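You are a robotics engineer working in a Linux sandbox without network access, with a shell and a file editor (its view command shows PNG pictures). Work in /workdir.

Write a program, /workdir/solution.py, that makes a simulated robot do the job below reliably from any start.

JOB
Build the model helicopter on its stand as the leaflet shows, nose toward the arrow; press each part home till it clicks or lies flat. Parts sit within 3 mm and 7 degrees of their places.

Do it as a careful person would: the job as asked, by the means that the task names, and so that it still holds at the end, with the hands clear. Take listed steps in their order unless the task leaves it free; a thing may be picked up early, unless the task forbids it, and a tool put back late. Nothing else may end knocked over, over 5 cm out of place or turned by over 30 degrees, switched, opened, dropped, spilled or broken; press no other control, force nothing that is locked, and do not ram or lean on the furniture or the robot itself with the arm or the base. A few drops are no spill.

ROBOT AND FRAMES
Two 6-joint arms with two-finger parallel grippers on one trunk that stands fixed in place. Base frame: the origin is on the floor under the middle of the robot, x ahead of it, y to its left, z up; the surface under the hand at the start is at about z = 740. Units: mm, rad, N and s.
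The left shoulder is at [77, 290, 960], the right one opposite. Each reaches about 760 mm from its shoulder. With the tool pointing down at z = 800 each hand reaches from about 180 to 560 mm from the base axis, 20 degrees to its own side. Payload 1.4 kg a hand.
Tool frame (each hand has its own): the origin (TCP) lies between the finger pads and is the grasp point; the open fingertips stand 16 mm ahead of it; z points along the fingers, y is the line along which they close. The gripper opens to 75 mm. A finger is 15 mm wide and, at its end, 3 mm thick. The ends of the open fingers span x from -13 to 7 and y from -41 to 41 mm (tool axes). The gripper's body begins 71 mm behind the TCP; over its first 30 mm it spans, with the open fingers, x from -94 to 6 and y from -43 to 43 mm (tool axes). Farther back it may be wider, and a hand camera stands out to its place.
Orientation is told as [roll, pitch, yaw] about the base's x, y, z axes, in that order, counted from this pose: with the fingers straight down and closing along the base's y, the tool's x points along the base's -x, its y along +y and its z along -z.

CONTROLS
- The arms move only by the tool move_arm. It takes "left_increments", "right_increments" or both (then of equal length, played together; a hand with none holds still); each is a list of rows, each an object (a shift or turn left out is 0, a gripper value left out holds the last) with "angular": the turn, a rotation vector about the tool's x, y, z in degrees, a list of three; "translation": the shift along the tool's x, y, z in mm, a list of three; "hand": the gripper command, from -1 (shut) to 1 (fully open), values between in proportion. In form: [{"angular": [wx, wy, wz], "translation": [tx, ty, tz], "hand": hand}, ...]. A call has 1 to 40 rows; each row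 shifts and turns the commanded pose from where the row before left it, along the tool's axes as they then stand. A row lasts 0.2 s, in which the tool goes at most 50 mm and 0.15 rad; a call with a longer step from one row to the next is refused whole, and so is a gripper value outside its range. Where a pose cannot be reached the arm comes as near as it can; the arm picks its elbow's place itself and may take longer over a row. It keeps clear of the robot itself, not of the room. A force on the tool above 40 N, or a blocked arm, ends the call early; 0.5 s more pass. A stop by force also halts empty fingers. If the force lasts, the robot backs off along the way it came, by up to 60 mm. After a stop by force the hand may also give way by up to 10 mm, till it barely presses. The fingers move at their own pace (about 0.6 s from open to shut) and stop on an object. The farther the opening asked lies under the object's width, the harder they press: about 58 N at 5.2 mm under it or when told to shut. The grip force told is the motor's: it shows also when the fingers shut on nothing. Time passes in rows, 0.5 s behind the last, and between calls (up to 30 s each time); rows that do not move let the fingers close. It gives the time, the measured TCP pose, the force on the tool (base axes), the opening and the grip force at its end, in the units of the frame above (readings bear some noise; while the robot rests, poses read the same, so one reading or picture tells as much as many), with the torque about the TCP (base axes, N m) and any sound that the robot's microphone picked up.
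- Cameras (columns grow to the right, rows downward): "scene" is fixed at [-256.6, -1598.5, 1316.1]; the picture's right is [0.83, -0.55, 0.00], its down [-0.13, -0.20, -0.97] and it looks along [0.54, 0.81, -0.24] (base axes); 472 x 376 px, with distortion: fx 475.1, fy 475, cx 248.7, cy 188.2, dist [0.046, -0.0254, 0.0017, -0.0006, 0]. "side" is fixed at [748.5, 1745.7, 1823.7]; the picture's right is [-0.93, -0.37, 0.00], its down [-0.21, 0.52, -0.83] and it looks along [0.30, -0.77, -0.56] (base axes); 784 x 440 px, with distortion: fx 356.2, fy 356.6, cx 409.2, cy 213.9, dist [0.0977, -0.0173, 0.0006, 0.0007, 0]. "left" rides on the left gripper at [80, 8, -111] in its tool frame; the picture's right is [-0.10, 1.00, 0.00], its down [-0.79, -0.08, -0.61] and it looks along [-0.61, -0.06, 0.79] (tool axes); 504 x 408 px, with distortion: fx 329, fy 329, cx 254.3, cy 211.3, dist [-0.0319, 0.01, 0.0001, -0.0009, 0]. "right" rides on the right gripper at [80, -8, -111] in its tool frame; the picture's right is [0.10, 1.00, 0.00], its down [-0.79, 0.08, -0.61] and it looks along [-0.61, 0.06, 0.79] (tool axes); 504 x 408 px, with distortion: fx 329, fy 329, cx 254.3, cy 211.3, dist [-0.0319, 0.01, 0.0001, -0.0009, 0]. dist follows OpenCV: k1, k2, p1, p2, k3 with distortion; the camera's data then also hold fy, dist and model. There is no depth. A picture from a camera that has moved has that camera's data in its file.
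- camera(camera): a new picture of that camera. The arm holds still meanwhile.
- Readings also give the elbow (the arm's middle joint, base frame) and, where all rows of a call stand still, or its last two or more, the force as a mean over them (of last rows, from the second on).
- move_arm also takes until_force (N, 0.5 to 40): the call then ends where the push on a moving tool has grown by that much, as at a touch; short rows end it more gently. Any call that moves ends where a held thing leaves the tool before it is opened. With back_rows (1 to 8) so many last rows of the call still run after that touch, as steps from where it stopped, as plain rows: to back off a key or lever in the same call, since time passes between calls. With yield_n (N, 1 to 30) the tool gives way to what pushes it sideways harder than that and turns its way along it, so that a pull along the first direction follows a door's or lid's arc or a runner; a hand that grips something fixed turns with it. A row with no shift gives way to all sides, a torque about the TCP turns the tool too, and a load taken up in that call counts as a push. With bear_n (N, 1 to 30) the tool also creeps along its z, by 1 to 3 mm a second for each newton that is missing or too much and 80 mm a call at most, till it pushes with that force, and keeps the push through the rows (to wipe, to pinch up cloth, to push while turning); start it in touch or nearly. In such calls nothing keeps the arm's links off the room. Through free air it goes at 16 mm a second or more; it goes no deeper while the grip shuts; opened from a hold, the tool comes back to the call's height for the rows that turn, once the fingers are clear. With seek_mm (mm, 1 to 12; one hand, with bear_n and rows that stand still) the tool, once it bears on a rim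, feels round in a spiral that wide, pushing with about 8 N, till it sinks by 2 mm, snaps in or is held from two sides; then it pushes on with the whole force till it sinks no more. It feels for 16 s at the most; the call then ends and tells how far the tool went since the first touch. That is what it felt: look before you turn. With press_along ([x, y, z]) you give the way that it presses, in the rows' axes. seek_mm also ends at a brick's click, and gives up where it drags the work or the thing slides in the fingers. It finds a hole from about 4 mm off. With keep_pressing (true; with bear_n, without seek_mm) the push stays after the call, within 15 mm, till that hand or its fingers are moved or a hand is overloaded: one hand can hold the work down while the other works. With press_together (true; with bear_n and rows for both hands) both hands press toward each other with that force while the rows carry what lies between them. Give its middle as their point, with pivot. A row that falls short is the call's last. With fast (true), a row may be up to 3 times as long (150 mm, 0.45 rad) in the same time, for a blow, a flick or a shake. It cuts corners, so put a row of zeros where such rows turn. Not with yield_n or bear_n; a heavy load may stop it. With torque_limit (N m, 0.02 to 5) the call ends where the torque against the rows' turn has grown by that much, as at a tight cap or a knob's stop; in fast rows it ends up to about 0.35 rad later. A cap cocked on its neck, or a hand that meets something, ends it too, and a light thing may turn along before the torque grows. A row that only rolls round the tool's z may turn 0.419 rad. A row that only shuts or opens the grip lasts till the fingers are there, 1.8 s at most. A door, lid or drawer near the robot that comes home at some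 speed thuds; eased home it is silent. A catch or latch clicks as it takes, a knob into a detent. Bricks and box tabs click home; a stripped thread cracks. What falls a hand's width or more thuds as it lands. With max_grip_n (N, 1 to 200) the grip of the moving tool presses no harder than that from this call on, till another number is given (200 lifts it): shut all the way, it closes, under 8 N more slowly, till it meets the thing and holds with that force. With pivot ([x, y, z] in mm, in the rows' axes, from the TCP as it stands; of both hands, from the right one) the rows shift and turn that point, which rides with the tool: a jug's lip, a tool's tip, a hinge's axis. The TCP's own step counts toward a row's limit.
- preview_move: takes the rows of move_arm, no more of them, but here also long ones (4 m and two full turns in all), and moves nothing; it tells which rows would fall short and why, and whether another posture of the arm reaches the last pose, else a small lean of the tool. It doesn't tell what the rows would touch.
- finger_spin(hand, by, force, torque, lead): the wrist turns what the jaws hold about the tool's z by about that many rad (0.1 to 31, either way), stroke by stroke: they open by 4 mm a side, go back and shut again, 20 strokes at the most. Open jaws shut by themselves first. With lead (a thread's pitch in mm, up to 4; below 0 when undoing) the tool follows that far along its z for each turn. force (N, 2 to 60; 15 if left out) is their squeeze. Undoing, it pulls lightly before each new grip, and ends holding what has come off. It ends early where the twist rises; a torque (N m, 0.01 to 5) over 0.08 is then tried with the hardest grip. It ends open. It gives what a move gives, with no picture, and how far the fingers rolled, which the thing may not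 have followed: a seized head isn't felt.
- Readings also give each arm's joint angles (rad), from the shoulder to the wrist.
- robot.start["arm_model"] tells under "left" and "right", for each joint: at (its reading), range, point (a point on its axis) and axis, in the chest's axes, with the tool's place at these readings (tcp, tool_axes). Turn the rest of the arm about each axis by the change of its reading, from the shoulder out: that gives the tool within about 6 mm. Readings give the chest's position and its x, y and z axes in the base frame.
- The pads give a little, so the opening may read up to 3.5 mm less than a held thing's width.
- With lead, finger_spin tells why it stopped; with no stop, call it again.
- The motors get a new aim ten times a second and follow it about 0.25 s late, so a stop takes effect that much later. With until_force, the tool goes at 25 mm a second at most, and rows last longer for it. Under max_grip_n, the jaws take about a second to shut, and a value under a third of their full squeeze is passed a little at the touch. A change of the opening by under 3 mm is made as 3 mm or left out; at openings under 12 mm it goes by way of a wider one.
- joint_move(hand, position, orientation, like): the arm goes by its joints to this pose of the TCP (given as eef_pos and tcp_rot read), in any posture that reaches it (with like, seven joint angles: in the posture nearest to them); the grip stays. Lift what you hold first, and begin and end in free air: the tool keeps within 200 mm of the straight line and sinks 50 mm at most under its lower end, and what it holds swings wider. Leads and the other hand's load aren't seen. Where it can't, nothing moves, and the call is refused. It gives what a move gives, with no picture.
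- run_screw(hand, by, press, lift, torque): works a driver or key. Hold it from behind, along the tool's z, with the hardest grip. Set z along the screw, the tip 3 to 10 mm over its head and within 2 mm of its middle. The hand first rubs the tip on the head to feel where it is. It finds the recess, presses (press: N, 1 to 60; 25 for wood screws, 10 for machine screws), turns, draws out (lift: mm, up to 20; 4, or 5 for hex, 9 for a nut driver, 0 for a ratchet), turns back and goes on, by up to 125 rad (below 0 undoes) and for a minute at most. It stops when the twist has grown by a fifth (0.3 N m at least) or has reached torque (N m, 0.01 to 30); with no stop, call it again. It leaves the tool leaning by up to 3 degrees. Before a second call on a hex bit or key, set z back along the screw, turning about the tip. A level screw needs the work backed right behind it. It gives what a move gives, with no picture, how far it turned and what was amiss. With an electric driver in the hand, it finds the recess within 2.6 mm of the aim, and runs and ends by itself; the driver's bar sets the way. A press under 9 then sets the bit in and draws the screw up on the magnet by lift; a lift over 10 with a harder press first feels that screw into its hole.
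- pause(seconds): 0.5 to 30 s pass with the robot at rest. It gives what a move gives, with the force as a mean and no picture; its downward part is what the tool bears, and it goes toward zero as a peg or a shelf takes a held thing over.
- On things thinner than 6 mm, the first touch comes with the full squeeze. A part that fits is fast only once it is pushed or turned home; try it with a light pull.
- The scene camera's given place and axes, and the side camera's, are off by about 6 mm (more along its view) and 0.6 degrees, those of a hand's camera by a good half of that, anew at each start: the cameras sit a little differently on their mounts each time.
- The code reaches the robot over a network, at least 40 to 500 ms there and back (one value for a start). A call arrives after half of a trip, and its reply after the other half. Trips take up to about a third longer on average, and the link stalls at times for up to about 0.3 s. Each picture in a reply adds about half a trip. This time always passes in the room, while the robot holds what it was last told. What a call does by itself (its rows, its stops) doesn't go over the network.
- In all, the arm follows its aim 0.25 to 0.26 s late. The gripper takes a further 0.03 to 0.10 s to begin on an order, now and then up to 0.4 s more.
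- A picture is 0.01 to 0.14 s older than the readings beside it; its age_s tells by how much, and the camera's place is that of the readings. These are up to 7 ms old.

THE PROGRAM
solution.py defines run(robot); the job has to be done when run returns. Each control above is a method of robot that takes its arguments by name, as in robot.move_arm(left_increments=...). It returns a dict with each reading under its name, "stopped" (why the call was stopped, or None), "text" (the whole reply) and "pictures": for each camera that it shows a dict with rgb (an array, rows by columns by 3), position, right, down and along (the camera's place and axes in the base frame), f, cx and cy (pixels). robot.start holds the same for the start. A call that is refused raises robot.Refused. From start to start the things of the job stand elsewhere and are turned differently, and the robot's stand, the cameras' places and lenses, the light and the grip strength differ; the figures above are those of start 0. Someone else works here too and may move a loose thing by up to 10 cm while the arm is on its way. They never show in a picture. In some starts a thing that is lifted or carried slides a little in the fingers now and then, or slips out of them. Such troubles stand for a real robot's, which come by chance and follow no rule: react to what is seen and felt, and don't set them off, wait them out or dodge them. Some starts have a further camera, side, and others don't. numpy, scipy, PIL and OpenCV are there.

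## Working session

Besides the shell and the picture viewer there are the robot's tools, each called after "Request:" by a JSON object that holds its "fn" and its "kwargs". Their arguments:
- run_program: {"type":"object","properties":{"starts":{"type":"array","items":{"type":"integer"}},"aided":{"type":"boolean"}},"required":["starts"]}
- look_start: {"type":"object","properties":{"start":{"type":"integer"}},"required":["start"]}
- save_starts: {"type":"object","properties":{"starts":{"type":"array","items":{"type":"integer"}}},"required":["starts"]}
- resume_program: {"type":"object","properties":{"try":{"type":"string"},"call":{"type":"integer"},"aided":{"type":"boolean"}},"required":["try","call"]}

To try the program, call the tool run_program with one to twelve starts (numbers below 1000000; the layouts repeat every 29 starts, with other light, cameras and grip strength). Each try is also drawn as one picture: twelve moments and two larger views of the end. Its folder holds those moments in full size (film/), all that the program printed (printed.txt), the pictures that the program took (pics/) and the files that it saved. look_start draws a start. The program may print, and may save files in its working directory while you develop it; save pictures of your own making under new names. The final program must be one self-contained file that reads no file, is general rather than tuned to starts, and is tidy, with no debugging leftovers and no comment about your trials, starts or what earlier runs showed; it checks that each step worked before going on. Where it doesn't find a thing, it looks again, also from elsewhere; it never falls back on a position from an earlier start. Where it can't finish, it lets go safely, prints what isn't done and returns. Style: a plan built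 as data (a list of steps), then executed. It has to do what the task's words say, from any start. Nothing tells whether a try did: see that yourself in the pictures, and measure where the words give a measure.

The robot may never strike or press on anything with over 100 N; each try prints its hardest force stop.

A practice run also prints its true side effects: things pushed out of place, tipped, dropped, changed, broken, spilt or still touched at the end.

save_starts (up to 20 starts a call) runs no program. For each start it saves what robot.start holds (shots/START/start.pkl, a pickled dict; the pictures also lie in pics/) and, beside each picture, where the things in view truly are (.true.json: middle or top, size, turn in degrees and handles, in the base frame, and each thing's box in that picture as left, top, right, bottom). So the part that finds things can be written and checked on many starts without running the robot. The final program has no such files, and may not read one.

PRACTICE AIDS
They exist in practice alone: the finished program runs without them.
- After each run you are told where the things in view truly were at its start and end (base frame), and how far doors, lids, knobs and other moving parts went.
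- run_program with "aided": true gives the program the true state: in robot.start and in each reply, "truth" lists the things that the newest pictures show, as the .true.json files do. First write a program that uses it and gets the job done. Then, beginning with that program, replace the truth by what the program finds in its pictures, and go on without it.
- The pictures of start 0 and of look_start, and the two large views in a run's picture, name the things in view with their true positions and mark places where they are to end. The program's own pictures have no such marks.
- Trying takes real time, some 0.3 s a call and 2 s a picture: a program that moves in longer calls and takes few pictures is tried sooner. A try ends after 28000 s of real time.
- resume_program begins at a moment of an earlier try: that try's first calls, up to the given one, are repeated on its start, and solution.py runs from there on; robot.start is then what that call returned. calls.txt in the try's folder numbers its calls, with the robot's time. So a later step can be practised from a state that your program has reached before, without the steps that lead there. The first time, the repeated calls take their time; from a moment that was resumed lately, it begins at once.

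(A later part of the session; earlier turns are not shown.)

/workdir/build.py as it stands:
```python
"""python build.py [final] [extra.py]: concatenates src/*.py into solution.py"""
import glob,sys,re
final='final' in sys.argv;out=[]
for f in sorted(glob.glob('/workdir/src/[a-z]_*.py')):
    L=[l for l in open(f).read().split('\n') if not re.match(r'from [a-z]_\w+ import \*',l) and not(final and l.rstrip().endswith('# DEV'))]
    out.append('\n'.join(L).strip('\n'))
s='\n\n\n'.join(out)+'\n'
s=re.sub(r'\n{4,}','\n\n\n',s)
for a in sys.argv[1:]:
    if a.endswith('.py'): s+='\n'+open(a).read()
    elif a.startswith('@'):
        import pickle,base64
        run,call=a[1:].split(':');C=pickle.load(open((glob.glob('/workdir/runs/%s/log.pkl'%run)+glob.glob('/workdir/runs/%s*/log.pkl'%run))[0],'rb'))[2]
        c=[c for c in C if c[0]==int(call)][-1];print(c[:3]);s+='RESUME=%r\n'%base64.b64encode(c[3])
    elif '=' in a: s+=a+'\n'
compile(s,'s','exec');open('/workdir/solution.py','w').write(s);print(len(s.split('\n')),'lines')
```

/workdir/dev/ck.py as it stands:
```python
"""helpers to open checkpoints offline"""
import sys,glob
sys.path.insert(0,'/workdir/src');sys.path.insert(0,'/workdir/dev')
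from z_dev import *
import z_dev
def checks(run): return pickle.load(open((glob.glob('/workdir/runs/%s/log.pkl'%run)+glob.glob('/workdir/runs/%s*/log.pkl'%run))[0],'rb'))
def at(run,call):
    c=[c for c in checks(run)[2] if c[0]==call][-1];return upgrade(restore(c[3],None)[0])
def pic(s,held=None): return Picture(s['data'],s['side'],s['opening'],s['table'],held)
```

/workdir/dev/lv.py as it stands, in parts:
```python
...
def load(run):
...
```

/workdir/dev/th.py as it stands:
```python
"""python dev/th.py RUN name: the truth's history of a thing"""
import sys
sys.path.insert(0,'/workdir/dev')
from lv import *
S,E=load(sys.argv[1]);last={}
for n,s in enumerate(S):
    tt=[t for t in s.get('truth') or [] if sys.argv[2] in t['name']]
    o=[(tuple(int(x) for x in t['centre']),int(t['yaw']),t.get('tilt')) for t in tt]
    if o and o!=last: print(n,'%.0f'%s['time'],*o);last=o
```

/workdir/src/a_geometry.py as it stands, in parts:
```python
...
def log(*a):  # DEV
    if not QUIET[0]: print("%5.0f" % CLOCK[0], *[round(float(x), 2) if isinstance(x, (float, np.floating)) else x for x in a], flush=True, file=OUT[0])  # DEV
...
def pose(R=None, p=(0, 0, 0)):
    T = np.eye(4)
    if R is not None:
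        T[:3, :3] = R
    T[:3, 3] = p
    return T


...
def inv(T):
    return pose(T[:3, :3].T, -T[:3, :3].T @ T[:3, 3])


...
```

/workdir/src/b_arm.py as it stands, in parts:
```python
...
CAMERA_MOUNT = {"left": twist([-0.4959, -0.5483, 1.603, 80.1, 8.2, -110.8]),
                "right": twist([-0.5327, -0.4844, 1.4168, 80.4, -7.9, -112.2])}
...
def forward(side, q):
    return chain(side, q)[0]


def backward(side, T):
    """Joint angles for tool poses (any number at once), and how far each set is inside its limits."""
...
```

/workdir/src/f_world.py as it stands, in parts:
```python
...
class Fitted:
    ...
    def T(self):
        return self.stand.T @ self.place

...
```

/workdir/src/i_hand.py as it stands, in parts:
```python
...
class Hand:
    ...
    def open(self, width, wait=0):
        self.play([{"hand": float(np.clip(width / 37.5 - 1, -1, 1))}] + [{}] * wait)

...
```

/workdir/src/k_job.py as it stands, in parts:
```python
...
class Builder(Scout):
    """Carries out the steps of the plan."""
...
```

Request:
{"fn": "run_program", "kwargs": {"starts": [71,72,73,74,76,78,79,82,83,84], "aided": true}}

```text
start 71: the program ran to its end; ended at 1524 s after 806 calls; force stops 0; side effects: none; picture: runs/043_start71/film.png
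truly, at the start (base frame, mm): building stand middle [422.0, -118.0, 749.0], turned -76.0 degrees; flight battery middle [512.0, 356.0, 749.0], turned 13.0 degrees; swashplate middle [617.0, -161.0, 746.0], turned -118.0 degrees; lower rotor middle [621.0, 34.0, 747.0], turned -91.0 degrees; rotor spacer middle [479.0, -277.0, 749.0], turned -167.0 degrees; upper rotor middle [657.0, -330.0, 747.0], turned 101.0 degrees; landing gear middle [447.0, 97.0, 757.0], turned -80.0 degrees; helicopter frame middle [554.0, 108.0, 758.0], turned -88.0 degrees; motor middle [523.0, -211.0, 749.0], turned 81.0 degrees; motor middle [557.0, -299.0, 749.0], turned 16.0 degrees; main shaft middle [271.0, -238.0, 756.0], turned 63.0 degrees; receiver middle [513.0, -461.0, 749.0], turned -124.0 degrees; tail boom middle [343.0, -406.0, 757.0], turned -140.0 degrees; canopy middle [314.0, 114.0, 761.0], turned 143.0 degrees; flybar middle [570.0, -123.0, 749.0], turned -90.0 degrees; shaft block middle [572.0, -380.0, 755.0], turned -90.0 degrees
truly, at the end (base frame, mm): building stand middle [422.0, -118.0, 749.0], turned -76.0 degrees; flight battery middle [403.0, -49.0, 797.0], turned -75.0 degrees; swashplate middle [422.0, -118.0, 838.0], turned -113.0 degrees; lower rotor middle [422.0, -118.0, 851.0], turned 166.0 degrees; rotor spacer middle [422.0, -118.0, 867.0], turned 106.0 degrees; upper rotor middle [422.0, -118.0, 883.0], turned -102.0 degrees; landing gear middle [422.0, -118.0, 769.0], turned -76.0 degrees; helicopter frame middle [421.0, -114.0, 798.0], turned -75.0 degrees; motor middle [414.0, -90.0, 806.0], turned 140.0 degrees; motor middle [429.0, -146.0, 806.0], turned 168.0 degrees; main shaft middle [422.0, -118.0, 846.0], turned -62.0 degrees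; receiver middle [438.0, -176.0, 797.0], turned 104.0 degrees; tail boom middle [460.0, -259.0, 813.0], turned -75.0 degrees; canopy middle [398.0, -30.0, 810.0], turned -75.0 degrees; flybar middle [422.0, -118.0, 900.0], turned -75.0 degrees; shaft block middle [572.0, -380.0, 755.0], turned -90.0 degrees
The helicopter is built.
265 MB, cpu 181, time 1524, calls 806, pictures 135

start 72: the program ran to its end; ended at 1599 s after 845 calls; force stops 0; side effects: none; picture: runs/043_start72/film.png
truly, at the start (base frame, mm): building stand middle [394.0, 27.0, 749.0], turned -4.0 degrees; flight battery middle [512.0, 164.0, 749.0], turned -40.0 degrees; swashplate middle [501.0, -446.0, 746.0], turned 34.0 degrees; lower rotor middle [627.0, -75.0, 747.0], turned -90.0 degrees; rotor spacer middle [419.0, -520.0, 749.0], turned -86.0 degrees; upper rotor middle [668.0, -395.0, 747.0], turned -108.0 degrees; landing gear middle [408.0, 182.0, 757.0], turned -101.0 degrees; helicopter frame middle [550.0, 14.0, 758.0], turned -85.0 degrees; motor middle [432.0, -574.0, 749.0], turned 110.0 degrees; motor middle [567.0, -371.0, 749.0], turned 99.0 degrees; main shaft middle [491.0, -338.0, 756.0], turned 100.0 degrees; receiver middle [441.0, -159.0, 749.0], turned -19.0 degrees; tail boom middle [330.0, -421.0, 757.0], turned 147.0 degrees; canopy middle [378.0, -171.0, 761.0], turned -104.0 degrees; flybar middle [549.0, -189.0, 749.0], turned -97.0 degrees; shaft block middle [572.0, -480.0, 755.0], turned -90.0 degrees
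truly, at the end (base frame, mm): building stand middle [394.0, 27.0, 749.0], turned -4.0 degrees; flight battery middle [322.0, 31.0, 797.0], turned -3.0 degrees; swashplate middle [394.0, 27.0, 838.0], turned 65.0 degrees; lower rotor middle [395.0, 27.0, 851.0], turned -120.0 degrees; rotor spacer middle [394.0, 28.0, 867.0], turned -173.0 degrees; upper rotor middle [394.0, 27.0, 883.0], turned -28.0 degrees; landing gear middle [394.0, 27.0, 769.0], turned 176.0 degrees; helicopter frame middle [389.0, 27.0, 798.0], turned -2.0 degrees; motor middle [365.0, 29.0, 806.0], turned -73.0 degrees; motor middle [423.0, 26.0, 806.0], turned -64.0 degrees; main shaft middle [394.0, 27.0, 846.0], turned -13.0 degrees; receiver middle [454.0, 25.0, 797.0], turned -2.0 degrees; tail boom middle [540.0, 21.0, 813.0], turned -3.0 degrees; canopy middle [303.0, 31.0, 810.0], turned -2.0 degrees; flybar middle [394.0, 27.0, 900.0], turned 177.0 degrees; shaft block middle [572.0, -480.0, 755.0], turned -90.0 degrees
The helicopter is built.
260 MB, cpu 214, time 1599, calls 845, pictures 143

start 73: the program ran to its end; ended at 1306 s after 719 calls; force stops 0; side effects: none; picture: runs/043_start73/film.png
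truly, at the start (base frame, mm): building stand middle [475.0, -10.0, 749.0], turned -90.0 degrees; flight battery middle [305.0, 320.0, 749.0], turned -135.0 degrees; swashplate middle [582.0, -111.0, 746.0], turned 165.0 degrees; lower rotor middle [623.0, 153.0, 747.0], turned -95.0 degrees; rotor spacer middle [465.0, -403.0, 749.0], turned 5.0 degrees; upper rotor middle [661.0, -194.0, 747.0], turned -85.0 degrees; landing gear middle [362.0, 156.0, 757.0], turned 156.0 degrees; helicopter frame middle [541.0, 245.0, 758.0], turned -83.0 degrees; motor middle [362.0, 40.0, 749.0], turned 160.0 degrees; motor middle [467.0, -158.0, 749.0], turned -20.0 degrees; main shaft middle [406.0, -332.0, 756.0], turned -178.0 degrees; receiver middle [517.0, -145.0, 749.0], turned -158.0 degrees; tail boom middle [505.0, -277.0, 765.0], turned -90.0 degrees; canopy middle [392.0, 403.0, 761.0], turned 93.0 degrees; flybar middle [327.0, -187.0, 749.0], turned 95.0 degrees; shaft block middle [572.0, -280.0, 755.0], turned -90.0 degrees
truly, at the end (base frame, mm): building stand middle [475.0, -10.0, 749.0], turned -90.0 degrees; flight battery middle [474.0, 63.0, 797.0], turned 90.0 degrees; lower rotor middle [475.0, -10.0, 851.0], turned -29.0 degrees; rotor spacer middle [475.0, -10.0, 867.0], turned 97.0 degrees; upper rotor middle [475.0, -10.0, 883.0], turned -115.0 degrees; landing gear middle [475.0, -10.0, 769.0], turned 90.0 degrees; helicopter frame middle [475.0, -5.0, 798.0], turned -90.0 degrees; motor middle [475.0, 19.0, 806.0], turned 75.0 degrees; motor middle [475.0, -39.0, 806.0], turned -58.0 degrees; main shaft middle [475.0, -10.0, 846.0], turned -78.0 degrees; receiver middle [475.0, -70.0, 797.0], turned -89.0 degrees; tail boom middle [476.0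, -155.0, 813.0], turned -90.0 degrees; canopy middle [474.0, 82.0, 810.0], turned -90.0 degrees; flybar middle [475.0, -10.0, 900.0], turned -91.0 degrees; dust cover middle [265.0, -750.0, 779.0], turned -90.0 degrees
The helicopter is built.
258 MB, cpu 138, time 1306, calls 719, pictures 121

start 74: the program ran to its end; ended at 1762 s after 960 calls; force stops 0; side effects: none; picture: runs/043_start74/film.png
truly, at the start (base frame, mm): building stand middle [441.0, 36.0, 749.0], turned 6.0 degrees; flight battery middle [329.0, 173.0, 749.0], turned 110.0 degrees; swashplate middle [371.0, -177.0, 746.0], turned 178.0 degrees; lower rotor middle [628.0, 138.0, 747.0], turned -87.0 degrees; rotor spacer middle [457.0, -146.0, 749.0], turned -66.0 degrees; upper rotor middle [661.0, -192.0, 747.0], turned -82.0 degrees; landing gear middle [321.0, 294.0, 757.0], turned -90.0 degrees; helicopter frame middle [525.0, 386.0, 758.0], turned -68.0 degrees; motor middle [240.0, -93.0, 749.0], turned 132.0 degrees; motor middle [354.0, -251.0, 749.0], turned -4.0 degrees; main shaft middle [533.0, -289.0, 756.0], turned -144.0 degrees; receiver middle [406.0, -274.0, 749.0], turned 113.0 degrees; tail boom middle [310.0, -359.0, 757.0], turned 24.0 degrees; canopy middle [424.0, 163.0, 761.0], turned 3.0 degrees; flybar middle [569.0, -19.0, 749.0], turned -83.0 degrees; shaft block middle [536.0, -250.0, 755.0], turned -85.0 degrees
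truly, at the end (base frame, mm): building stand middle [441.0, 36.0, 749.0], turned 6.0 degrees; flight battery middle [368.0, 29.0, 797.0], turned -175.0 degrees; swashplate middle [441.0, 37.0, 838.0], turned -91.0 degrees; lower rotor middle [441.0, 36.0, 851.0], turned 64.0 degrees; rotor spacer middle [441.0, 36.0, 867.0], turned 180.0 degrees; upper rotor middle [441.0, 36.0, 883.0], turned 158.0 degrees; landing gear middle [441.0, 36.0, 769.0], turned -174.0 degrees; helicopter frame middle [436.0, 36.0, 798.0], turned 5.0 degrees; motor middle [470.0, 39.0, 806.0], turned 100.0 degrees; motor middle [412.0, 34.0, 806.0], turned -158.0 degrees; main shaft middle [441.0, 36.0, 846.0], turned -85.0 degrees; receiver middle [501.0, 42.0, 797.0], turned -174.0 degrees; tail boom middle [586.0, 50.0, 813.0], turned 5.0 degrees; canopy middle [350.0, 28.0, 810.0], turned 6.0 degrees; flybar middle [441.0, 36.0, 900.0], turned 5.0 degrees; dust cover middle [265.0, -750.0, 779.0], turned -90.0 degrees
The helicopter is built.
277 MB, cpu 181, time 1762, calls 960, pictures 161

start 76: the program ran to its end; ended at 1814 s after 949 calls; force stops 0; side effects: none; picture: runs/043_start76/film.png
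truly, at the start (base frame, mm): building stand middle [457.0, -22.0, 749.0], turned -89.0 degrees; flight battery middle [504.0, 405.0, 749.0], turned 29.0 degrees; swashplate middle [475.0, -249.0, 746.0], turned -101.0 degrees; lower rotor middle [630.0, 186.0, 747.0], turned 91.0 degrees; rotor spacer middle [600.0, -82.0, 749.0], turned -110.0 degrees; upper rotor middle [652.0, -200.0, 747.0], turned 89.0 degrees; landing gear middle [600.0, 399.0, 757.0], turned 73.0 degrees; helicopter frame middle [519.0, 208.0, 758.0], turned -74.0 degrees; motor middle [365.0, 92.0, 749.0], turned 8.0 degrees; motor middle [316.0, -30.0, 749.0], turned 61.0 degrees; main shaft middle [480.0, -259.0, 756.0], turned -101.0 degrees; receiver middle [368.0, -85.0, 749.0], turned -105.0 degrees; tail boom middle [314.0, -243.0, 757.0], turned -38.0 degrees; canopy middle [404.0, 261.0, 761.0], turned 78.0 degrees; flybar middle [536.0, 4.0, 749.0], turned -88.0 degrees; dust cover middle [265.0, -750.0, 779.0], turned -90.0 degrees
truly, at the end (base frame, mm): building stand middle [457.0, -22.0, 749.0], turned -89.0 degrees; flight battery middle [456.0, 52.0, 797.0], turned -90.0 degrees; swashplate middle [457.0, -22.0, 838.0], turned -103.0 degrees; lower rotor middle [458.0, -21.0, 851.0], turned 151.0 degrees; rotor spacer middle [458.0, -22.0, 867.0], turned 148.0 degrees; upper rotor middle [458.0, -21.0, 883.0], turned 66.0 degrees; landing gear middle [457.0, -22.0, 769.0], turned -89.0 degrees; helicopter frame middle [457.0, -17.0, 798.0], turned -89.0 degrees; motor middle [458.0, -51.0, 806.0], turned -90.0 degrees; motor middle [457.0, 7.0, 806.0], turned 75.0 degrees; main shaft middle [457.0, -21.0, 846.0], turned -89.0 degrees; receiver middle [458.0,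 -82.0, 797.0], turned -90.0 degrees; tail boom middle [458.0, -167.0, 813.0], turned -90.0 degrees; canopy middle [457.0, 70.0, 810.0], turned -89.0 degrees; flybar middle [457.0, -21.0, 900.0], turned 94.0 degrees; dust cover middle [265.0, -750.0, 779.0], turned -90.0 degrees
The helicopter is built.
360 MB, cpu 199, time 1814, calls 949, pictures 159

start 78: the program ran to its end; ended at 1700 s after 806 calls; force stops 0; side effects: none; picture: runs/043_start78/film.png
truly, at the start (base frame, mm): building stand middle [385.0, 88.0, 749.0], turned 161.0 degrees; flight battery middle [608.0, 243.0, 749.0], turned 149.0 degrees; swashplate middle [603.0, -362.0, 746.0], turned 61.0 degrees; lower rotor middle [672.0, 242.0, 747.0], turned -93.0 degrees; rotor spacer middle [652.0, 22.0, 749.0], turned 162.0 degrees; upper rotor middle [679.0, -107.0, 747.0], turned -2.0 degrees; landing gear middle [395.0, 261.0, 757.0], turned -7.0 degrees; helicopter frame middle [587.0, 54.0, 758.0], turned -84.0 degrees; motor middle [497.0, -73.0, 749.0], turned -135.0 degrees; motor middle [440.0, -235.0, 749.0], turned 12.0 degrees; main shaft middle [712.0, -221.0, 799.0], turned -99.0 degrees; receiver middle [513.0, -147.0, 749.0], turned -55.0 degrees; tail boom middle [538.0, -244.0, 765.0], turned -85.0 degrees; canopy middle [403.0, 478.0, 761.0], turned 69.0 degrees; flybar middle [384.0, -80.0, 749.0], turned 2.0 degrees; dust cover middle [315.0, -700.0, 779.0], turned -90.0 degrees
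truly, at the end (base frame, mm): building stand middle [409.0, 89.0, 749.0], turned 160.0 degrees; flight battery middle [477.0, 64.0, 797.0], turned -21.0 degrees; swashplate middle [409.0, 89.0, 838.0], turned -110.0 degrees; lower rotor middle [409.0, 89.0, 851.0], turned -138.0 degrees; rotor spacer middle [409.0, 89.0, 867.0], turned -28.0 degrees; upper rotor middle [409.0, 89.0, 883.0], turned 135.0 degrees; landing gear middle [409.0, 89.0, 769.0], turned -20.0 degrees; helicopter frame middle [413.0, 88.0, 798.0], turned 160.0 degrees; motor middle [436.0, 79.0, 806.0], turned -80.0 degrees; motor middle [381.0, 99.0, 806.0], turned -140.0 degrees; main shaft middle [409.0, 89.0, 846.0], turned -6.0 degrees; receiver middle [352.0, 110.0, 797.0], turned -21.0 degrees; tail boom middle [272.0, 140.0, 813.0], turned 159.0 degrees; canopy middle [495.0, 58.0, 810.0], turned 160.0 degrees; flybar middle [409.0, 89.0, 900.0], turned -21.0 degrees; dust cover middle [315.0, -700.0, 779.0], turned -90.0 degrees
The helicopter is built.
234 MB, cpu 156, time 1700, calls 806, pictures 139

start 79: the program ran to its end; ended at 1686 s after 806 calls; force stops 0; side effects: none; picture: runs/043_start79/film.png
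truly, at the start (base frame, mm): building stand middle [479.0, -79.0, 749.0], turned -89.0 degrees; flight battery middle [586.0, 196.0, 749.0], turned -6.0 degrees; swashplate middle [457.0, -369.0, 746.0], turned 109.0 degrees; lower rotor middle [617.0, 17.0, 747.0], turned -91.0 degrees; rotor spacer middle [560.0, -439.0, 749.0], turned 81.0 degrees; upper rotor middle [668.0, -278.0, 747.0], turned 91.0 degrees; landing gear middle [327.0, 188.0, 757.0], turned -171.0 degrees; helicopter frame middle [377.0, 89.0, 758.0], turned -172.0 degrees; motor middle [326.0, -439.0, 749.0], turned -100.0 degrees; motor middle [391.0, -185.0, 749.0], turned -41.0 degrees; main shaft middle [570.0, -356.0, 799.0], turned -90.0 degrees; receiver middle [471.0, -519.0, 749.0], turned 132.0 degrees; tail boom middle [488.0, -253.0, 757.0], turned 0.0 degrees; canopy middle [406.0, 342.0, 761.0], turned -27.0 degrees; flybar middle [566.0, -132.0, 749.0], turned -96.0 degrees; shaft block middle [570.0, -356.0, 755.0], turned -90.0 degrees
truly, at the end (base frame, mm): building stand middle [479.0, -79.0, 749.0], turned -89.0 degrees; flight battery middle [478.0, -5.0, 797.0], turned 91.0 degrees; swashplate middle [479.0, -79.0, 838.0], turned 143.0 degrees; lower rotor middle [479.0, -79.0, 851.0], turned 152.0 degrees; rotor spacer middle [479.0, -79.0, 867.0], turned 101.0 degrees; upper rotor middle [479.0, -79.0, 883.0], turned 65.0 degrees; landing gear middle [479.0, -79.0, 769.0], turned -89.0 degrees; helicopter frame middle [479.0, -74.0, 798.0], turned -89.0 degrees; motor middle [478.0, -50.0, 806.0], turned 121.0 degrees; motor middle [479.0, -108.0, 806.0], turned -59.0 degrees; main shaft middle [479.0, -79.0, 846.0], turned 106.0 degrees; receiver middle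 [480.0, -139.0, 797.0], turned -89.0 degrees; tail boom middle [482.0, -224.0, 813.0], turned -88.0 degrees; canopy middle [477.0, 13.0, 810.0], turned -88.0 degrees; flybar middle [479.0, -79.0, 900.0], turned 91.0 degrees; shaft block middle [568.0, -356.0, 755.0], turned -89.0 degrees
The helicopter is built.
237 MB, cpu 178, time 1686, calls 806, pictures 142

start 82: the program ran to its end; ended at 326 s after 140 calls; force stops 0; side effects: mh upper is still touched; picture: runs/043_start82/film.png
truly, at the start (base frame, mm): building stand middle [452.0, -84.0, 749.0], turned -83.0 degrees; flight battery middle [607.0, 230.0, 749.0], turned -93.0 degrees; swashplate middle [313.0, -111.0, 746.0], turned 35.0 degrees; lower rotor middle [627.0, 25.0, 747.0], turned -90.0 degrees; rotor spacer middle [445.0, -457.0, 749.0], turned 14.0 degrees; upper rotor middle [653.0, -305.0, 747.0], turned -85.0 degrees; landing gear middle [379.0, 90.0, 757.0], turned -9.0 degrees; helicopter frame middle [565.0, 78.0, 758.0], turned -92.0 degrees; motor middle [523.0, -264.0, 749.0], turned 37.0 degrees; motor middle [581.0, -311.0, 749.0], turned 14.0 degrees; main shaft middle [326.0, -243.0, 756.0], turned 108.0 degrees; receiver middle [501.0, -440.0, 749.0], turned 5.0 degrees; tail boom middle [439.0, -352.0, 757.0], turned -6.0 degrees; canopy middle [359.0, 199.0, 761.0], turned 30.0 degrees; flybar middle [579.0, -135.0, 749.0], turned -82.0 degrees; shaft block middle [572.0, -380.0, 755.0], turned -90.0 degrees
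truly, at the end (base frame, mm): building stand middle [452.0, -84.0, 749.0], turned -83.0 degrees; flight battery middle [612.0, 242.0, 749.0], turned -100.0 degrees; swashplate middle [313.0, -111.0, 746.0], turned 35.0 degrees; lower rotor middle [627.0, 25.0, 747.0], turned -90.0 degrees; rotor spacer middle [445.0, -457.0, 749.0], turned 14.0 degrees; upper rotor middle [425.0, 50.0, 801.0], turned 86.0 degrees; landing gear middle [353.0, 126.0, 757.0], turned 33.0 degrees; helicopter frame middle [477.0, 196.0, 758.0], turned -160.0 degrees; motor middle [523.0, -264.0, 749.0], turned 37.0 degrees; motor middle [573.0, -294.0, 750.0], turned 112.0 degrees; main shaft middle [326.0, -243.0, 756.0], turned 108.0 degrees; receiver middle [501.0, -440.0, 749.0], turned 5.0 degrees; tail boom middle [439.0, -352.0, 757.0], turned -6.0 degrees; canopy middle [357.0, 201.0, 762.0], turned 32.0 degrees; flybar middle [283.0, -359.0, 749.0], turned 62.0 degrees; helicopter leaflet middle [761.0, 155.0, 873.0], turned -90.0 degrees
Stopped: the right hand cannot get to where it is needed
While standing clear: the right hand cannot get to where it is needed
While standing clear: the right hand cannot get to where it is needed
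Not done: fit the landing gear; fit the frame; fit the motor; fit the motor; fit the receiver; fit the battery; fit the main shaft; fit the canopy; fit the tail boom; fit the swashplate; fit the lower rotor; fit the spacer; fit the upper rotor; fit the flybar
255 MB, cpu 101, time 326, calls 140, pictures 33

start 83: the program ran to its end; ended at 1371 s after 759 calls; force stops 0; side effects: none; picture: runs/043_start83/film.png
truly, at the start (base frame, mm): building stand middle [447.0, -7.0, 749.0], turned 96.0 degrees; flight battery middle [431.0, 210.0, 749.0], turned 84.0 degrees; swashplate middle [389.0, 141.0, 746.0], turned 39.0 degrees; lower rotor middle [628.0, 123.0, 747.0], turned -88.0 degrees; rotor spacer middle [516.0, -371.0, 749.0], turned 36.0 degrees; upper rotor middle [641.0, -169.0, 747.0], turned -87.0 degrees; landing gear middle [547.0, 425.0, 757.0], turned -164.0 degrees; helicopter frame middle [565.0, 185.0, 758.0], turned -90.0 degrees; motor middle [532.0, -175.0, 749.0], turned 76.0 degrees; motor middle [341.0, -177.0, 749.0], turned 147.0 degrees; main shaft middle [577.0, -261.0, 799.0], turned -83.0 degrees; receiver middle [334.0, 58.0, 749.0], turned -84.0 degrees; tail boom middle [451.0, -278.0, 765.0], turned -83.0 degrees; canopy middle [242.0, 274.0, 761.0], turned -97.0 degrees; flybar middle [537.0, -22.0, 749.0], turned -87.0 degrees; shaft block middle [577.0, -261.0, 755.0], turned -83.0 degrees
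truly, at the end (base frame, mm): building stand middle [447.0, -7.0, 749.0], turned 96.0 degrees; flight battery middle [453.0, -79.0, 797.0], turned 95.0 degrees; swashplate middle [447.0, -7.0, 838.0], turned -109.0 degrees; lower rotor middle [447.0, -7.0, 851.0], turned -24.0 degrees; rotor spacer middle [447.0, -7.0, 867.0], turned 44.0 degrees; upper rotor middle [447.0, -7.0, 883.0], turned -111.0 degrees; landing gear middle [447.0, -7.0, 769.0], turned 96.0 degrees; helicopter frame middle [448.0, -12.0, 798.0], turned 95.0 degrees; motor middle [444.0, 22.0, 806.0], turned 170.0 degrees; motor middle [450.0, -36.0, 806.0], turned -84.0 degrees; main shaft middle [447.0, -7.0, 846.0], turned -54.0 degrees; receiver middle [442.0, 53.0, 797.0], turned -84.0 degrees; tail boom middle [433.0, 138.0, 813.0], turned 96.0 degrees; canopy middle [456.0, -98.0, 810.0], turned 95.0 degrees; flybar middle [447.0, -7.0, 900.0], turned -84.0 degrees; dust cover middle [265.0, -750.0, 779.0], turned -90.0 degrees
The helicopter is built.
237 MB, cpu 108, time 1371, calls 759, pictures 130

start 84: the program ran to its end; ended at 1899 s after 903 calls; force stops 0; side effects: none; picture: runs/043_start84/film.png
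truly, at the start (base frame, mm): building stand middle [387.0, -33.0, 749.0], turned 21.0 degrees; flight battery middle [530.0, 487.0, 749.0], turned 23.0 degrees; swashplate middle [460.0, -262.0, 746.0], turned -135.0 degrees; lower rotor middle [621.0, 145.0, 747.0], turned -89.0 degrees; rotor spacer middle [421.0, -200.0, 749.0], turned 102.0 degrees; upper rotor middle [646.0, -161.0, 747.0], turned -89.0 degrees; landing gear middle [414.0, 260.0, 757.0], turned 164.0 degrees; helicopter frame middle [565.0, 185.0, 758.0], turned -90.0 degrees; motor middle [486.0, -164.0, 749.0], turned 62.0 degrees; motor middle [516.0, -253.0, 749.0], turned 146.0 degrees; main shaft middle [612.0, -417.0, 756.0], turned -90.0 degrees; receiver middle [504.0, -405.0, 749.0], turned 32.0 degrees; tail boom middle [334.0, -296.0, 757.0], turned -60.0 degrees; canopy middle [370.0, 135.0, 761.0], turned 97.0 degrees; flybar middle [547.0, -39.0, 749.0], turned -84.0 degrees; shaft block middle [572.0, -280.0, 755.0], turned -90.0 degrees
truly, at the end (base frame, mm): building stand middle [413.0, -35.0, 749.0], turned 20.0 degrees; flight battery middle [345.0, -59.0, 797.0], turned 20.0 degrees; swashplate middle [414.0, -35.0, 838.0], turned 130.0 degrees; lower rotor middle [414.0, -35.0, 851.0], turned -101.0 degrees; rotor spacer middle [414.0, -35.0, 867.0], turned 53.0 degrees; upper rotor middle [414.0, -35.0, 883.0], turned 174.0 degrees; landing gear middle [413.0, -35.0, 769.0], turned -160.0 degrees; helicopter frame middle [409.0, -37.0, 798.0], turned 20.0 degrees; motor middle [441.0, -25.0, 806.0], turned 159.0 degrees; motor middle [386.0, -45.0, 806.0], turned -70.0 degrees; main shaft middle [413.0, -35.0, 846.0], turned 110.0 degrees; receiver middle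 [470.0, -15.0, 797.0], turned 20.0 degrees; tail boom middle [550.0, 14.0, 813.0], turned 20.0 degrees; canopy middle [327.0, -66.0, 810.0], turned 21.0 degrees; flybar middle [413.0, -35.0, 900.0], turned 20.0 degrees; dust cover middle [265.0, -750.0, 779.0], turned -90.0 degrees
The helicopter is built.
464 MB, cpu 191, time 1899, calls 903, pictures 155
```

```bash
cd /workdir; awk '$1>=140' runs/043_start82/log.txt | cut -c1-230 | head -70
```

```text
  146 find frame 0.44 0.45 0.19 0.16 0.21 0.18 0.20 [577.2  70.1 740. ]
  146 find landing gear 0.37 0.42 0.39 0.17 0.25 0.12 [386.4  89.3 739.9]
  146 find canopy 0.65 0.65 0.15 0.13 0.09 0.08 0.03 [371.6 196.  740. ]
  146 find upper rotor 0.53 0.34 0.10 0.07 0.31 0.42 0.08 [ 655.1 -322.9  740. ]
  146 find lower rotor 0.50 0.50 0.41 0.21 0.19 0.53 0.27 [638.5  12.  740. ]
  146 find shaft block 0.63 0.63 0.28 0.29 0.06 0.15 0.10 0.15 0.07 0.08 0.05 [ 565.8 -397.9  740. ]
  146 find main shaft 0.46 0.00 0.08 0.13 0.08 0.00 0.06 [ 372.7 -256.4  770.3]
  146 find tail boom 0.58 [ 378.  -330.6  748.8]
  146 find battery 0.81 0.21 0.21 0.80 0.20 [617.7 210.1 740. ]
  146 find flybar 0.50 0.07 0.07 0.03 0.10 0.11 0.06 [ 577.2 -153.3  740. ]
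  146 find motor 0.55 0.54 0.20 0.03 0.07 0.25 0.13 [ 500.4 -290.3  749.1]
  146 find motor 0.54 0.02 0.25 0.19 0.13 0.13 0.19 [ 556.7 -333.1  749.1]
  146 find receiver 0.58 0.55 0.26 [ 486.6 -456.6  740. ]
  146 find swashplate 0.64 [ 311.3 -122.4  740. ]
  146 find spacer 0.53 [ 429.8 -472.2  740. ]
  146 CHECK 64
  146 == flybar r-14w15 r-14w15 r+10w15 r+10w15
  212 down [ 0.3 -0.  -0.7] None [-0.5 -0.5  0.2]
  213 shut [-1.   0.7 -0.1] width 15.0 15.3 [ 0.1 -0.   0.2]
  213 grip [-0.3  0.4  1.   1.7 -0.2  0.8] q 0.71 147 [(np.float64(0.71), 147), (np.float64(0.72), 146)]
  216 CHECK 83
  216 == flybar r-15w15 r-10w15 r-10w15
  229    held q 0.68 0.71 147 [ 0.3 -0.4 -0.   0.3 -0.1 -0.7]
  240 set down [0.1 0.2 1.4] None [0.3 0.  0.9]
  244 CHECK 99
  244 == upper rotor r+45w17 r+45w17 r+10w17 r+10w17
  259 wide None 0.78
  278    > stopped in row 12 (right hand): the arm was blocked
  280    > stopped in row 5 (right hand): the arm was blocked
  287 down [1.2 0.2 1.2] None [2.2 0.7 0.7]
  289 shut [ 0.7 -0.6  2.8] width 16.7 17.6 [-1.4  0.1  0.6]
  289 grip [14.   0.3 13.4  4.8  4.8 -1.6] q 0.73 190 [(np.float64(0.15), 244), (np.float64(0.73), 190)]
  291 CHECK 121
  291 == upper rotor r+44w16 r+10w17 r+10w17
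  301    > stopped in row 40 (right hand): the arm was blocked
  301 TROUBLE the right hand cannot get to where it is needed
  301 CHECK 122
  301 == upper rotor r+44w16 l+0w17 l+0w17 r+10w17 r+10w17
  303    > right hand OOR: row 1 (row 1: joint 3, 4 at its end (1 is at the shoulder); short by 11.0 mm and 0.0 rad)
  304    > right hand OOR: row 1 (row 1: joint 3, 4 at its end (1 is at the shoulder); short by 12.0 mm and 0.0 rad)
  305    > right hand OOR: row 1 (row 1: joint 3, 4 at its end (1 is at the shoulder); short by 11.0 mm and 0.0 rad)
  305 TROUBLE the right hand cannot get to where it is needed
  305 CHECK 125
  305 == upper rotor r+44w16 r+10w17 r+10w17
  307    > right hand OOR: row 1 (row 1: joint 3, 4 at its end (1 is at the shoulder); short by 9.0 mm and 0.0 rad)
  308    > right hand OOR: row 1 (row 1: joint 3, 4 at its end (1 is at the shoulder); short by 11.0 mm and 0.0 rad)
  309    > right hand OOR: row 1 (row 1: joint 3, 4 at its end (1 is at the shoulder); short by 11.0 mm and 0.0 rad)
  309 TROUBLE the right hand cannot get to where it is needed
  309 CHECK 128
  309 == upper rotor r+44w16 l+0w17 l+0w17 r+10w17 r+10w17
  311    > right hand OOR: row 1 (row 1: joint 3, 4 at its end (1 is at the shoulder); short by 11.0 mm and 0.0 rad)
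  312    > right hand OOR: row 1 (row 1: joint 3, 4 at its end (1 is at the shoulder); short by 12.0 mm and 0.0 rad)
  314    > right hand OOR: row 1 (row 1: joint 3, 4 at its end (1 is at the shoulder); short by 11.0 mm and 0.0 rad)
  314 TROUBLE the right hand cannot get to where it is needed
  314 CHECK 131
  314 == upper rotor r+44w16 r+10w17 r+10w17
  315    > right hand OOR: row 1 (row 1: joint 3, 4 at its end (1 is at the shoulder); short by 10.0 mm and 0.0 rad)
  316    > right hand OOR: row 1 (row 1: joint 3, 4 at its end (1 is at the shoulder); short by 9.0 mm and 0.0 rad)
  318    > right hand OOR: row 1 (row 1: joint 3, 4 at its end (1 is at the shoulder); short by 10.0 mm and 0.0 rad)
  318 TROUBLE the right hand cannot get to where it is needed
  319    > right hand OOR: row 1 (row 1: joint 3, 4 at its end (1 is at the shoulder); short by 13.0 mm and 0.0 rad)
  321    > right hand OOR: row 1 (row 1: joint 3, 4 at its end (1 is at the shoulder); short by 13.0 mm and 0.0 rad)
  322    > right hand OOR: row 1 (row 1: joint 3, 4 at its end (1 is at the shoulder); short by 13.0 mm and 0.0 rad)
  323    > right hand OOR: row 1 (row 1: joint 3, 4 at its end (1 is at the shoulder); short by 11.0 mm and 0.0 rad)
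  324    > right hand OOR: row 1 (row 1: joint 3, 4 at its end (1 is at the shoulder); short by 11.0 mm and 0.0 rad)
  326    > right hand OOR: row 1 (row 1: joint 3, 4 at its end (1 is at the shoulder); short by 10.0 mm and 0.0 rad)
```

View /workdir/runs/043_start82/film.png

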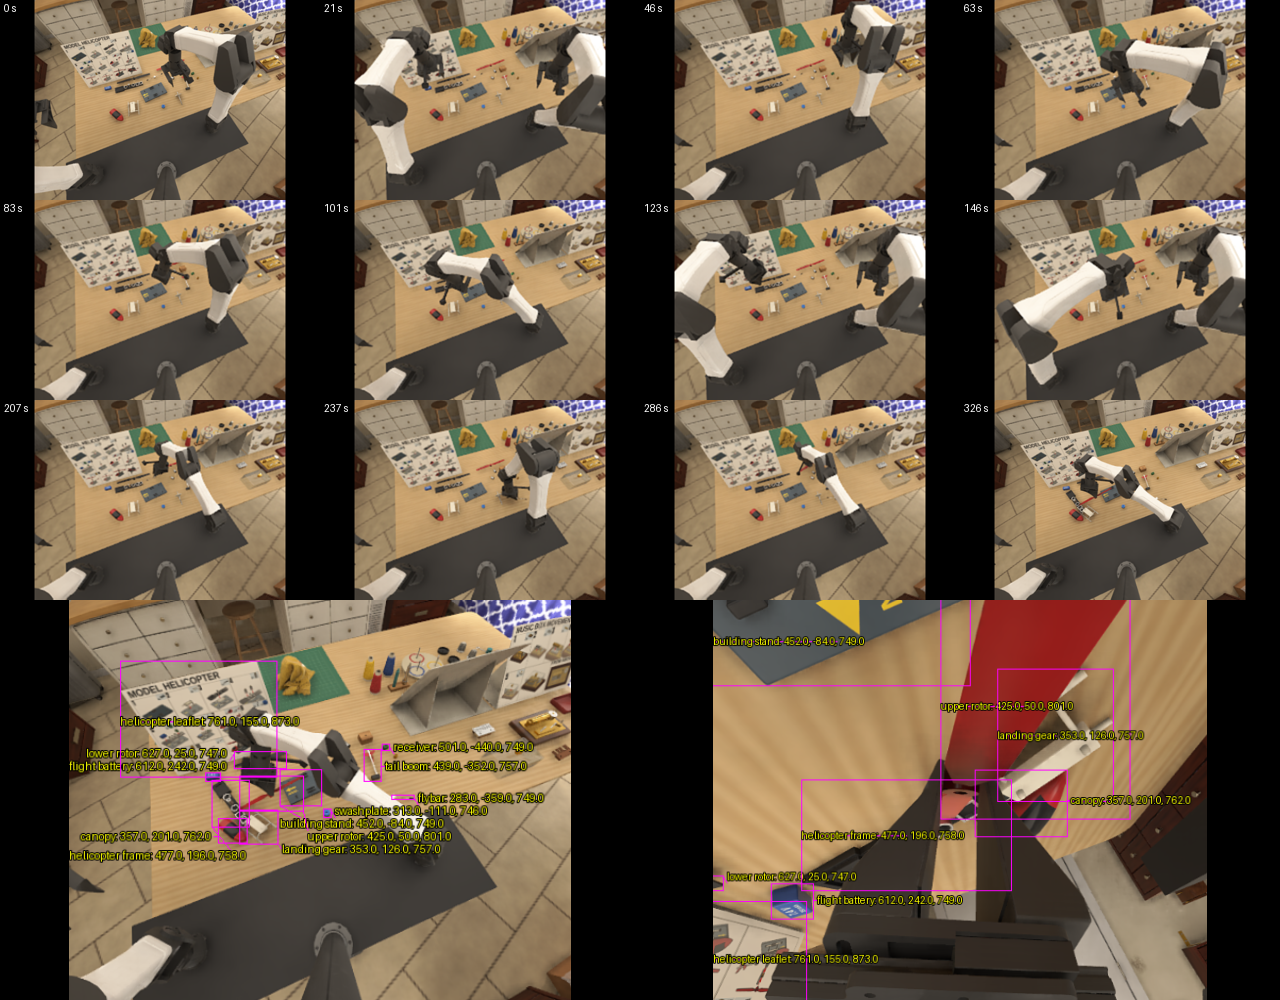

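```bash
cd /workdir && sed -n 100,126p runs/043_start82/calls.txt | cut -c1-260; ls runs/043_start82 runs/043_start82/film | head -40; python dev/th.py 043_start82 "upper rotor"; cat > dev/t13.py <<'E'
from ck import *
np.set_printoptions(precision=2)
S,E,C=checks('043_start82')
for i,s in enumerate(S[-8:]):
    d=s['data'];axes=np.array([d['right'],d['down'],d['along']]).T
    q,room=backward(s['side'],pose(axes,d['position'])@inv(CAMERA_MOUNT[s['side']]));print(len(S)-8+i,s['time'],q,room,forward(s['side'],q)[:3,3])
for c in (99,121,122,125):
    b=at('043_start82',c);h=b.hands['right'];print(c,h.q,h.aim,h.bias,h.T[:3,3],h.force)
E
python dev/t13.py
```

```text
100 254.8 s move_arm
101 256.1 s move_arm
102 256.4 s camera
103 258.6 s move_arm
104 258.8 s camera
105 261.2 s move_arm
106 262.8 s move_arm
107 264.5 s move_arm
108 266.1 s move_arm
109 267.8 s move_arm
110 271.0 s move_arm
111 274.4 s move_arm
112 278.0 s move_arm
113 280.3 s move_arm
114 281.9 s move_arm
115 283.2 s move_arm
116 284.6 s move_arm
117 286.0 s move_arm
118 287.4 s move_arm
119 288.8 s move_arm
120 289.0 s camera
121 290.9 s move_arm
122 301.1 s move_arm
123 302.8 s move_arm
124 304.0 s move_arm
125 305.3 s move_arm
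126 306.9 s move_arm
runs/043_start82:
calls.txt
film
film.png
log.pkl
log.txt
pics
printed.txt
rgb000.pkl
solution.py

runs/043_start82/film:
00_0s.png
01_21s.png
02_46s.png
03_63s.png
04_83s.png
05_101s.png
06_123s.png
07_146s.png
08_207s.png
09_237s.png
10_286s.png
11_326s.png
0 8 ((653, -305, 747), -85, 0)
32 289 ((652, -309, 747), -65, 0)
25 196.7 [0.13 1.16 0.86 1.02 1.23 1.83] 0.21972704279457722 [ 586.72 -137.34  800.01]
26 213.3 [0.12 1.19 0.92 0.93 1.23 1.82] 0.23342315562497973 [ 583.29 -139.9   771.29]
27 226.5 [-0.06  0.29  2.3   0.71  1.69 -0.79] 0.7533046885001156 [ 266.44 -362.42  809.37]
28 229.3 [-0.03  0.43  2.28  0.58  1.7  -0.82] 0.7687718849928737 [ 279.06 -358.96  774.22]
29 243.8 [-0.02  0.42  2.26  0.62  1.7  -0.8 ] 0.7860818182530354 [ 279.6  -357.4   781.21]
30 256.1 [0.12 1.28 0.51 0.98 2.24 1.17] 0.012444131032657957 [ 655.9  -302.59  820.75]
31 258.6 [0.12 1.37 0.45 1.   2.24 1.19] -0.015008654634019347 [ 652.64 -302.15  786.54]
32 288.8 [0.11 1.44 0.42 0.91 2.21 1.15] -0.02613750606542964 [ 662.42 -301.12  757.71]
99 [-0.02  0.42  2.26  0.62  1.7  -0.8 ] [-0.02  0.42  2.26  0.63  1.7  -0.81] [-0. -0.  0. -0. -0. -0.] [ 269.81 -370.31  788.16] [ 0.74 -0.1  -0.59]
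121 [0.11 1.44 0.33 1.04 2.21 1.15] [0.11 1.43 0.35 1.02 2.21 1.15] [-0.   -0.01  0.02 -0.01 -0.   -0.  ] [ 641.71 -319.18  776.95] [0.64 0.25 0.08]
122 [ 0.62  1.26  0.49  1.31  0.99 -0.64] [ 0.62  1.26  0.49  1.31  0.99 -0.64] [-0.   -0.01  0.02 -0.01 -0.   -0.  ] [437.17  29.34 819.47] [-1.9 -0.1 -1.5]
125 [ 0.62  1.26  0.48  1.32  0.99 -0.64] [ 0.61  1.25  0.47  1.25  0.99 -0.65] [-0.   -0.01  0.02 -0.01 -0.   -0.  ] [437.3   29.46 819.17] [-2.3 -1.3 -0.5]
```

```bash
cd /workdir && python - <<'E'
import pickle
s=pickle.load(open('shots/0/start.pkl','rb'))
for j in s['arm_model']['right']['joints'] if 'joints' in s['arm_model']['right'] else s['arm_model']['right'].items(): print(j)
E
cat > e9.py <<'E'
_note = Hand.note
def note(self, reply):
    _note(self, reply)
    log("      q", np.array2string(self.q, precision=2), "read", np.array2string(np.delete(reply[self.side + "_joint angles"], 2), precision=2), self.T[:3, 3], self.force, [l[:300] for l in reply["text"].split("\n") if "commanded" in l])
Hand.note = note
def stop(self, *a): raise SystemExit
Builder.leave = stop
E
python build.py @043_start82:99 e9.py; sed -n 1,98p src/e_calibration.py
```

```text
('at', [0.32742, 0.30491, 0.0, 1.56416, 1.27025, 1.56608, 0.32987])
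('range', [[-2.58309, 3.01942], [-1.53589, 2.05949], [0.0, 0.0], [0.03491, 3.05433], [-1.53589, 1.53589], [0.03491, 3.10669], [-2.05949, 2.05949]])
('point', [[60.0, -300.0, -40.9], [78.9, -293.5, 0.0], [78.9, -293.5, 0.0], [154.0, -268.1, 251.8], [392.4, -187.1, 237.2], [430.0, -174.3, 163.3], [392.6, -186.8, 127.9]])
('axis', [[0.0, 0.0, 1.0], [-0.3217, 0.9469, 0.0], [0.0, 0.0, 0.0], [-0.3217, 0.9469, 0.0], [-0.3217, 0.9469, 0.0], [-0.9469, -0.3217, -0.0024], [0.0007, 0.0052, -1.0]])
('slides', [False, False, False, False, False, False, False])
('tcp', [348.7, -186.1, -3.2])
('tool_axes', [[-1.0, 0.0024, -0.0007], [0.0024, 1.0, 0.0052], [0.0007, 0.0052, -1.0]])
(99, 0, False)
2510 lines
from d_vision import *
# ---------------------------------------------------------------- where the hands truly are

# The errors of an arm: six joint offsets, six sags under its weight, twists of its foot and of its camera.
USUAL_ERRORS = np.r_[np.zeros(6), 0, 0.5, 0.3, 0.85, -0.55, np.zeros(13)] * DEG
ERROR_DOUBT = np.r_[np.full(6, 1.8 * DEG), np.full(6, 0.25 * DEG), np.full(3, 0.5 * DEG), 1.5, 1.5, 3,
                    np.full(3, 0.35 * DEG), 2.5, 2.5, 4.5]
PICTURE_DOUBT = spread(0.12, 0.45)


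class Landmark:
    """A thing at rest on the table, for as long as it stays where it is."""

    def __init__(self, T):
        self.T, self.column = T, None

    def freedom(self):
        """Its own twists for a turn about the vertical and for shifts along x and y."""
        R = self.T[:3, :3]
        return np.array([np.r_[R[2], 0, 0, 0], np.r_[0, 0, 0, R[0]], np.r_[0, 0, 0, R[1]]]).T


class Calibration:
    """The errors of both arms and their cameras, solved together with the landmarks' places."""

    def __init__(self):
        self.errors = dict.fromkeys(SIDE, USUAL_ERRORS)
        self.columns = {side: 24 * i + np.arange(24) for i, side in enumerate(SIDE)}
        self.cov, self.landmarks, self.sightings = np.diag(np.tile(ERROR_DOUBT, 2) ** 2), [], []

    def mount(self, side):
        return CAMERA_MOUNT[side] @ twist(self.errors[side][18:])

    def foot(self, side):
        return shift(*shoulder(side)) @ twist(self.errors[side][12:18]) @ shift(*-shoulder(side))

    def slack(self, side, q):
        return self.errors[side][:6] + self.errors[side][6:12] * weight_on_joints(q)

    def tool(self, side, q):
        return self.foot(side) @ forward(side, q + self.slack(side, q))

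    def camera(self, picture):
        return self.tool(picture.side, picture.q) @ self.mount(picture.side)

    def reading(self, side, T):
        """The joint readings at which the tool truly has the pose T, and how far they are inside the limits."""
        q, room = backward(side, inv(self.foot(side)) @ T)
        q = q - self.slack(side, q - self.slack(side, q))
        return q, np.minimum(room, np.minimum(q - JOINT_LOW, JOINT_HIGH - q).min(-1))

    def predict(self, side, q, landmark):
        """The pose in the camera's frame of a landmark (None: the fingers), and its derivatives."""
        J, k = np.zeros((6, len(self.cov))), self.columns[side]
        seen = inv(self.mount(side))
        if landmark:
            T, points, axes = chain(side, q + self.slack(side, q))
            local = inv(self.foot(side)) @ landmark.T
            seen, back = seen @ inv(T) @ local, -adjoint(inv(local))
            joints = back @ np.c_[axes, np.cross(points, axes)].T
            J[:, k[:18]] = np.c_[joints, joints * weight_on_joints(q), back @ adjoint(shift(*shoulder(side)))]
            if landmark.column:
                J[:, landmark.column:landmark.column + 3] = landmark.freedom()
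        J[:, k[18:]] = -adjoint(inv(seen))
        return seen, J

    def expect(self, picture, landmark):
        """The pose that this picture should show, with its covariance."""
        seen, J = self.predict(picture.side, picture.q, landmark)
        return seen, J @ self.cov @ J.T + carry(inv(seen), PICTURE_DOUBT) * (1 if landmark else 0.1)

    def add(self, picture, landmark, fit):
        if landmark and not landmark.column:
            landmark.column = len(self.cov)
            self.landmarks.append(landmark)
            self.cov = np.pad(self.cov, (0, 3))
            self.cov[-3:, -3:] = np.diag([0.1, 5, 5]) ** 2
        cov = fit.own_cov + carry(inv(fit.own), PICTURE_DOUBT) * bool(landmark)
        self.sightings.append((picture.side, picture.q, landmark, inv(fit.own), cov))

    def solve(self, rounds=2):
        """Gauss-Newton steps in which sightings that disagree count less."""
        prior = np.r_[np.tile(ERROR_DOUBT, 2) ** -2, np.tile([1, 1e-4, 1e-4], len(self.landmarks))]
        for _ in range(rounds):
            H, g = np.diag(prior), np.zeros(len(prior))
            g[:48] = prior[:48] * np.concatenate([self.errors[side] - USUAL_ERRORS for side in SIDE])
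            for side, q, landmark, back, cov in self.sightings:
                seen, J = self.predict(side, q, landmark)
                miss = untwist(back @ seen)
                discord = miss @ np.linalg.solve(cov + J @ self.cov @ J.T, miss)
                trust = np.linalg.solve(cov, J).T * (discord < 300) / (1 + discord / 15)
                H += trust @ J
                g += trust @ miss
            self.cov = np.linalg.inv(H)
            step = -self.cov @ g
            self.errors = {side: self.errors[side] + step[k] for side, k in self.columns.items()}
            for mark in self.landmarks:
                mark.T = mark.T @ twist(mark.freedom() @ step[mark.column:mark.column + 3])
```

Request:
{"fn": "resume_program", "kwargs": {"try": "043_start82", "call": 99, "aided": true}}

```text
start 82: the program ran to its end; ended at 452 s after 89 calls; force stops 0; side effects: mh motor0 is still touched; picture: runs/044_start82/film.png
truly, at the start (base frame, mm): building stand middle [452.0, -84.0, 749.0], turned -83.0 degrees; flight battery middle [607.0, 230.0, 749.0], turned -93.0 degrees; swashplate middle [313.0, -111.0, 746.0], turned 35.0 degrees; lower rotor middle [627.0, 25.0, 747.0], turned -90.0 degrees; rotor spacer middle [445.0, -457.0, 749.0], turned 14.0 degrees; upper rotor middle [653.0, -305.0, 747.0], turned -85.0 degrees; landing gear middle [379.0, 90.0, 757.0], turned -9.0 degrees; helicopter frame middle [565.0, 78.0, 758.0], turned -92.0 degrees; motor middle [523.0, -264.0, 749.0], turned 37.0 degrees; motor middle [581.0, -311.0, 749.0], turned 14.0 degrees; main shaft middle [326.0, -243.0, 756.0], turned 108.0 degrees; receiver middle [501.0, -440.0, 749.0], turned 5.0 degrees; tail boom middle [439.0, -352.0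, 757.0], turned -6.0 degrees; canopy middle [359.0, 199.0, 761.0], turned 30.0 degrees; flybar middle [579.0, -135.0, 749.0], turned -82.0 degrees; shaft block middle [572.0, -380.0, 755.0], turned -90.0 degrees
truly, at the end (base frame, mm): building stand middle [452.0, -84.0, 749.0], turned -83.0 degrees; flight battery middle [607.0, 230.0, 749.0], turned -93.0 degrees; swashplate middle [313.0, -111.0, 746.0], turned 35.0 degrees; lower rotor middle [627.0, 25.0, 747.0], turned -90.0 degrees; rotor spacer middle [445.0, -457.0, 749.0], turned 14.0 degrees; upper rotor middle [653.0, -305.0, 747.0], turned -85.0 degrees; landing gear middle [452.0, -84.0, 769.0], turned 97.0 degrees; helicopter frame middle [451.0, -79.0, 798.0], turned -84.0 degrees; motor middle [521.0, -263.0, 776.0], turned 121.0 degrees; motor middle [581.0, -311.0, 749.0], turned 14.0 degrees; main shaft middle [326.0, -243.0, 756.0], turned 108.0 degrees; receiver middle [501.0, -440.0, 749.0], turned 5.0 degrees; tail boom middle [439.0, -352.0, 757.0], turned -6.0 degrees; canopy middle [359.0, 199.0, 761.0], turned 30.0 degrees; flybar middle [283.0, -359.0, 749.0], turned 62.0 degrees; shaft block middle [572.0, -380.0, 755.0], turned -90.0 degrees
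```

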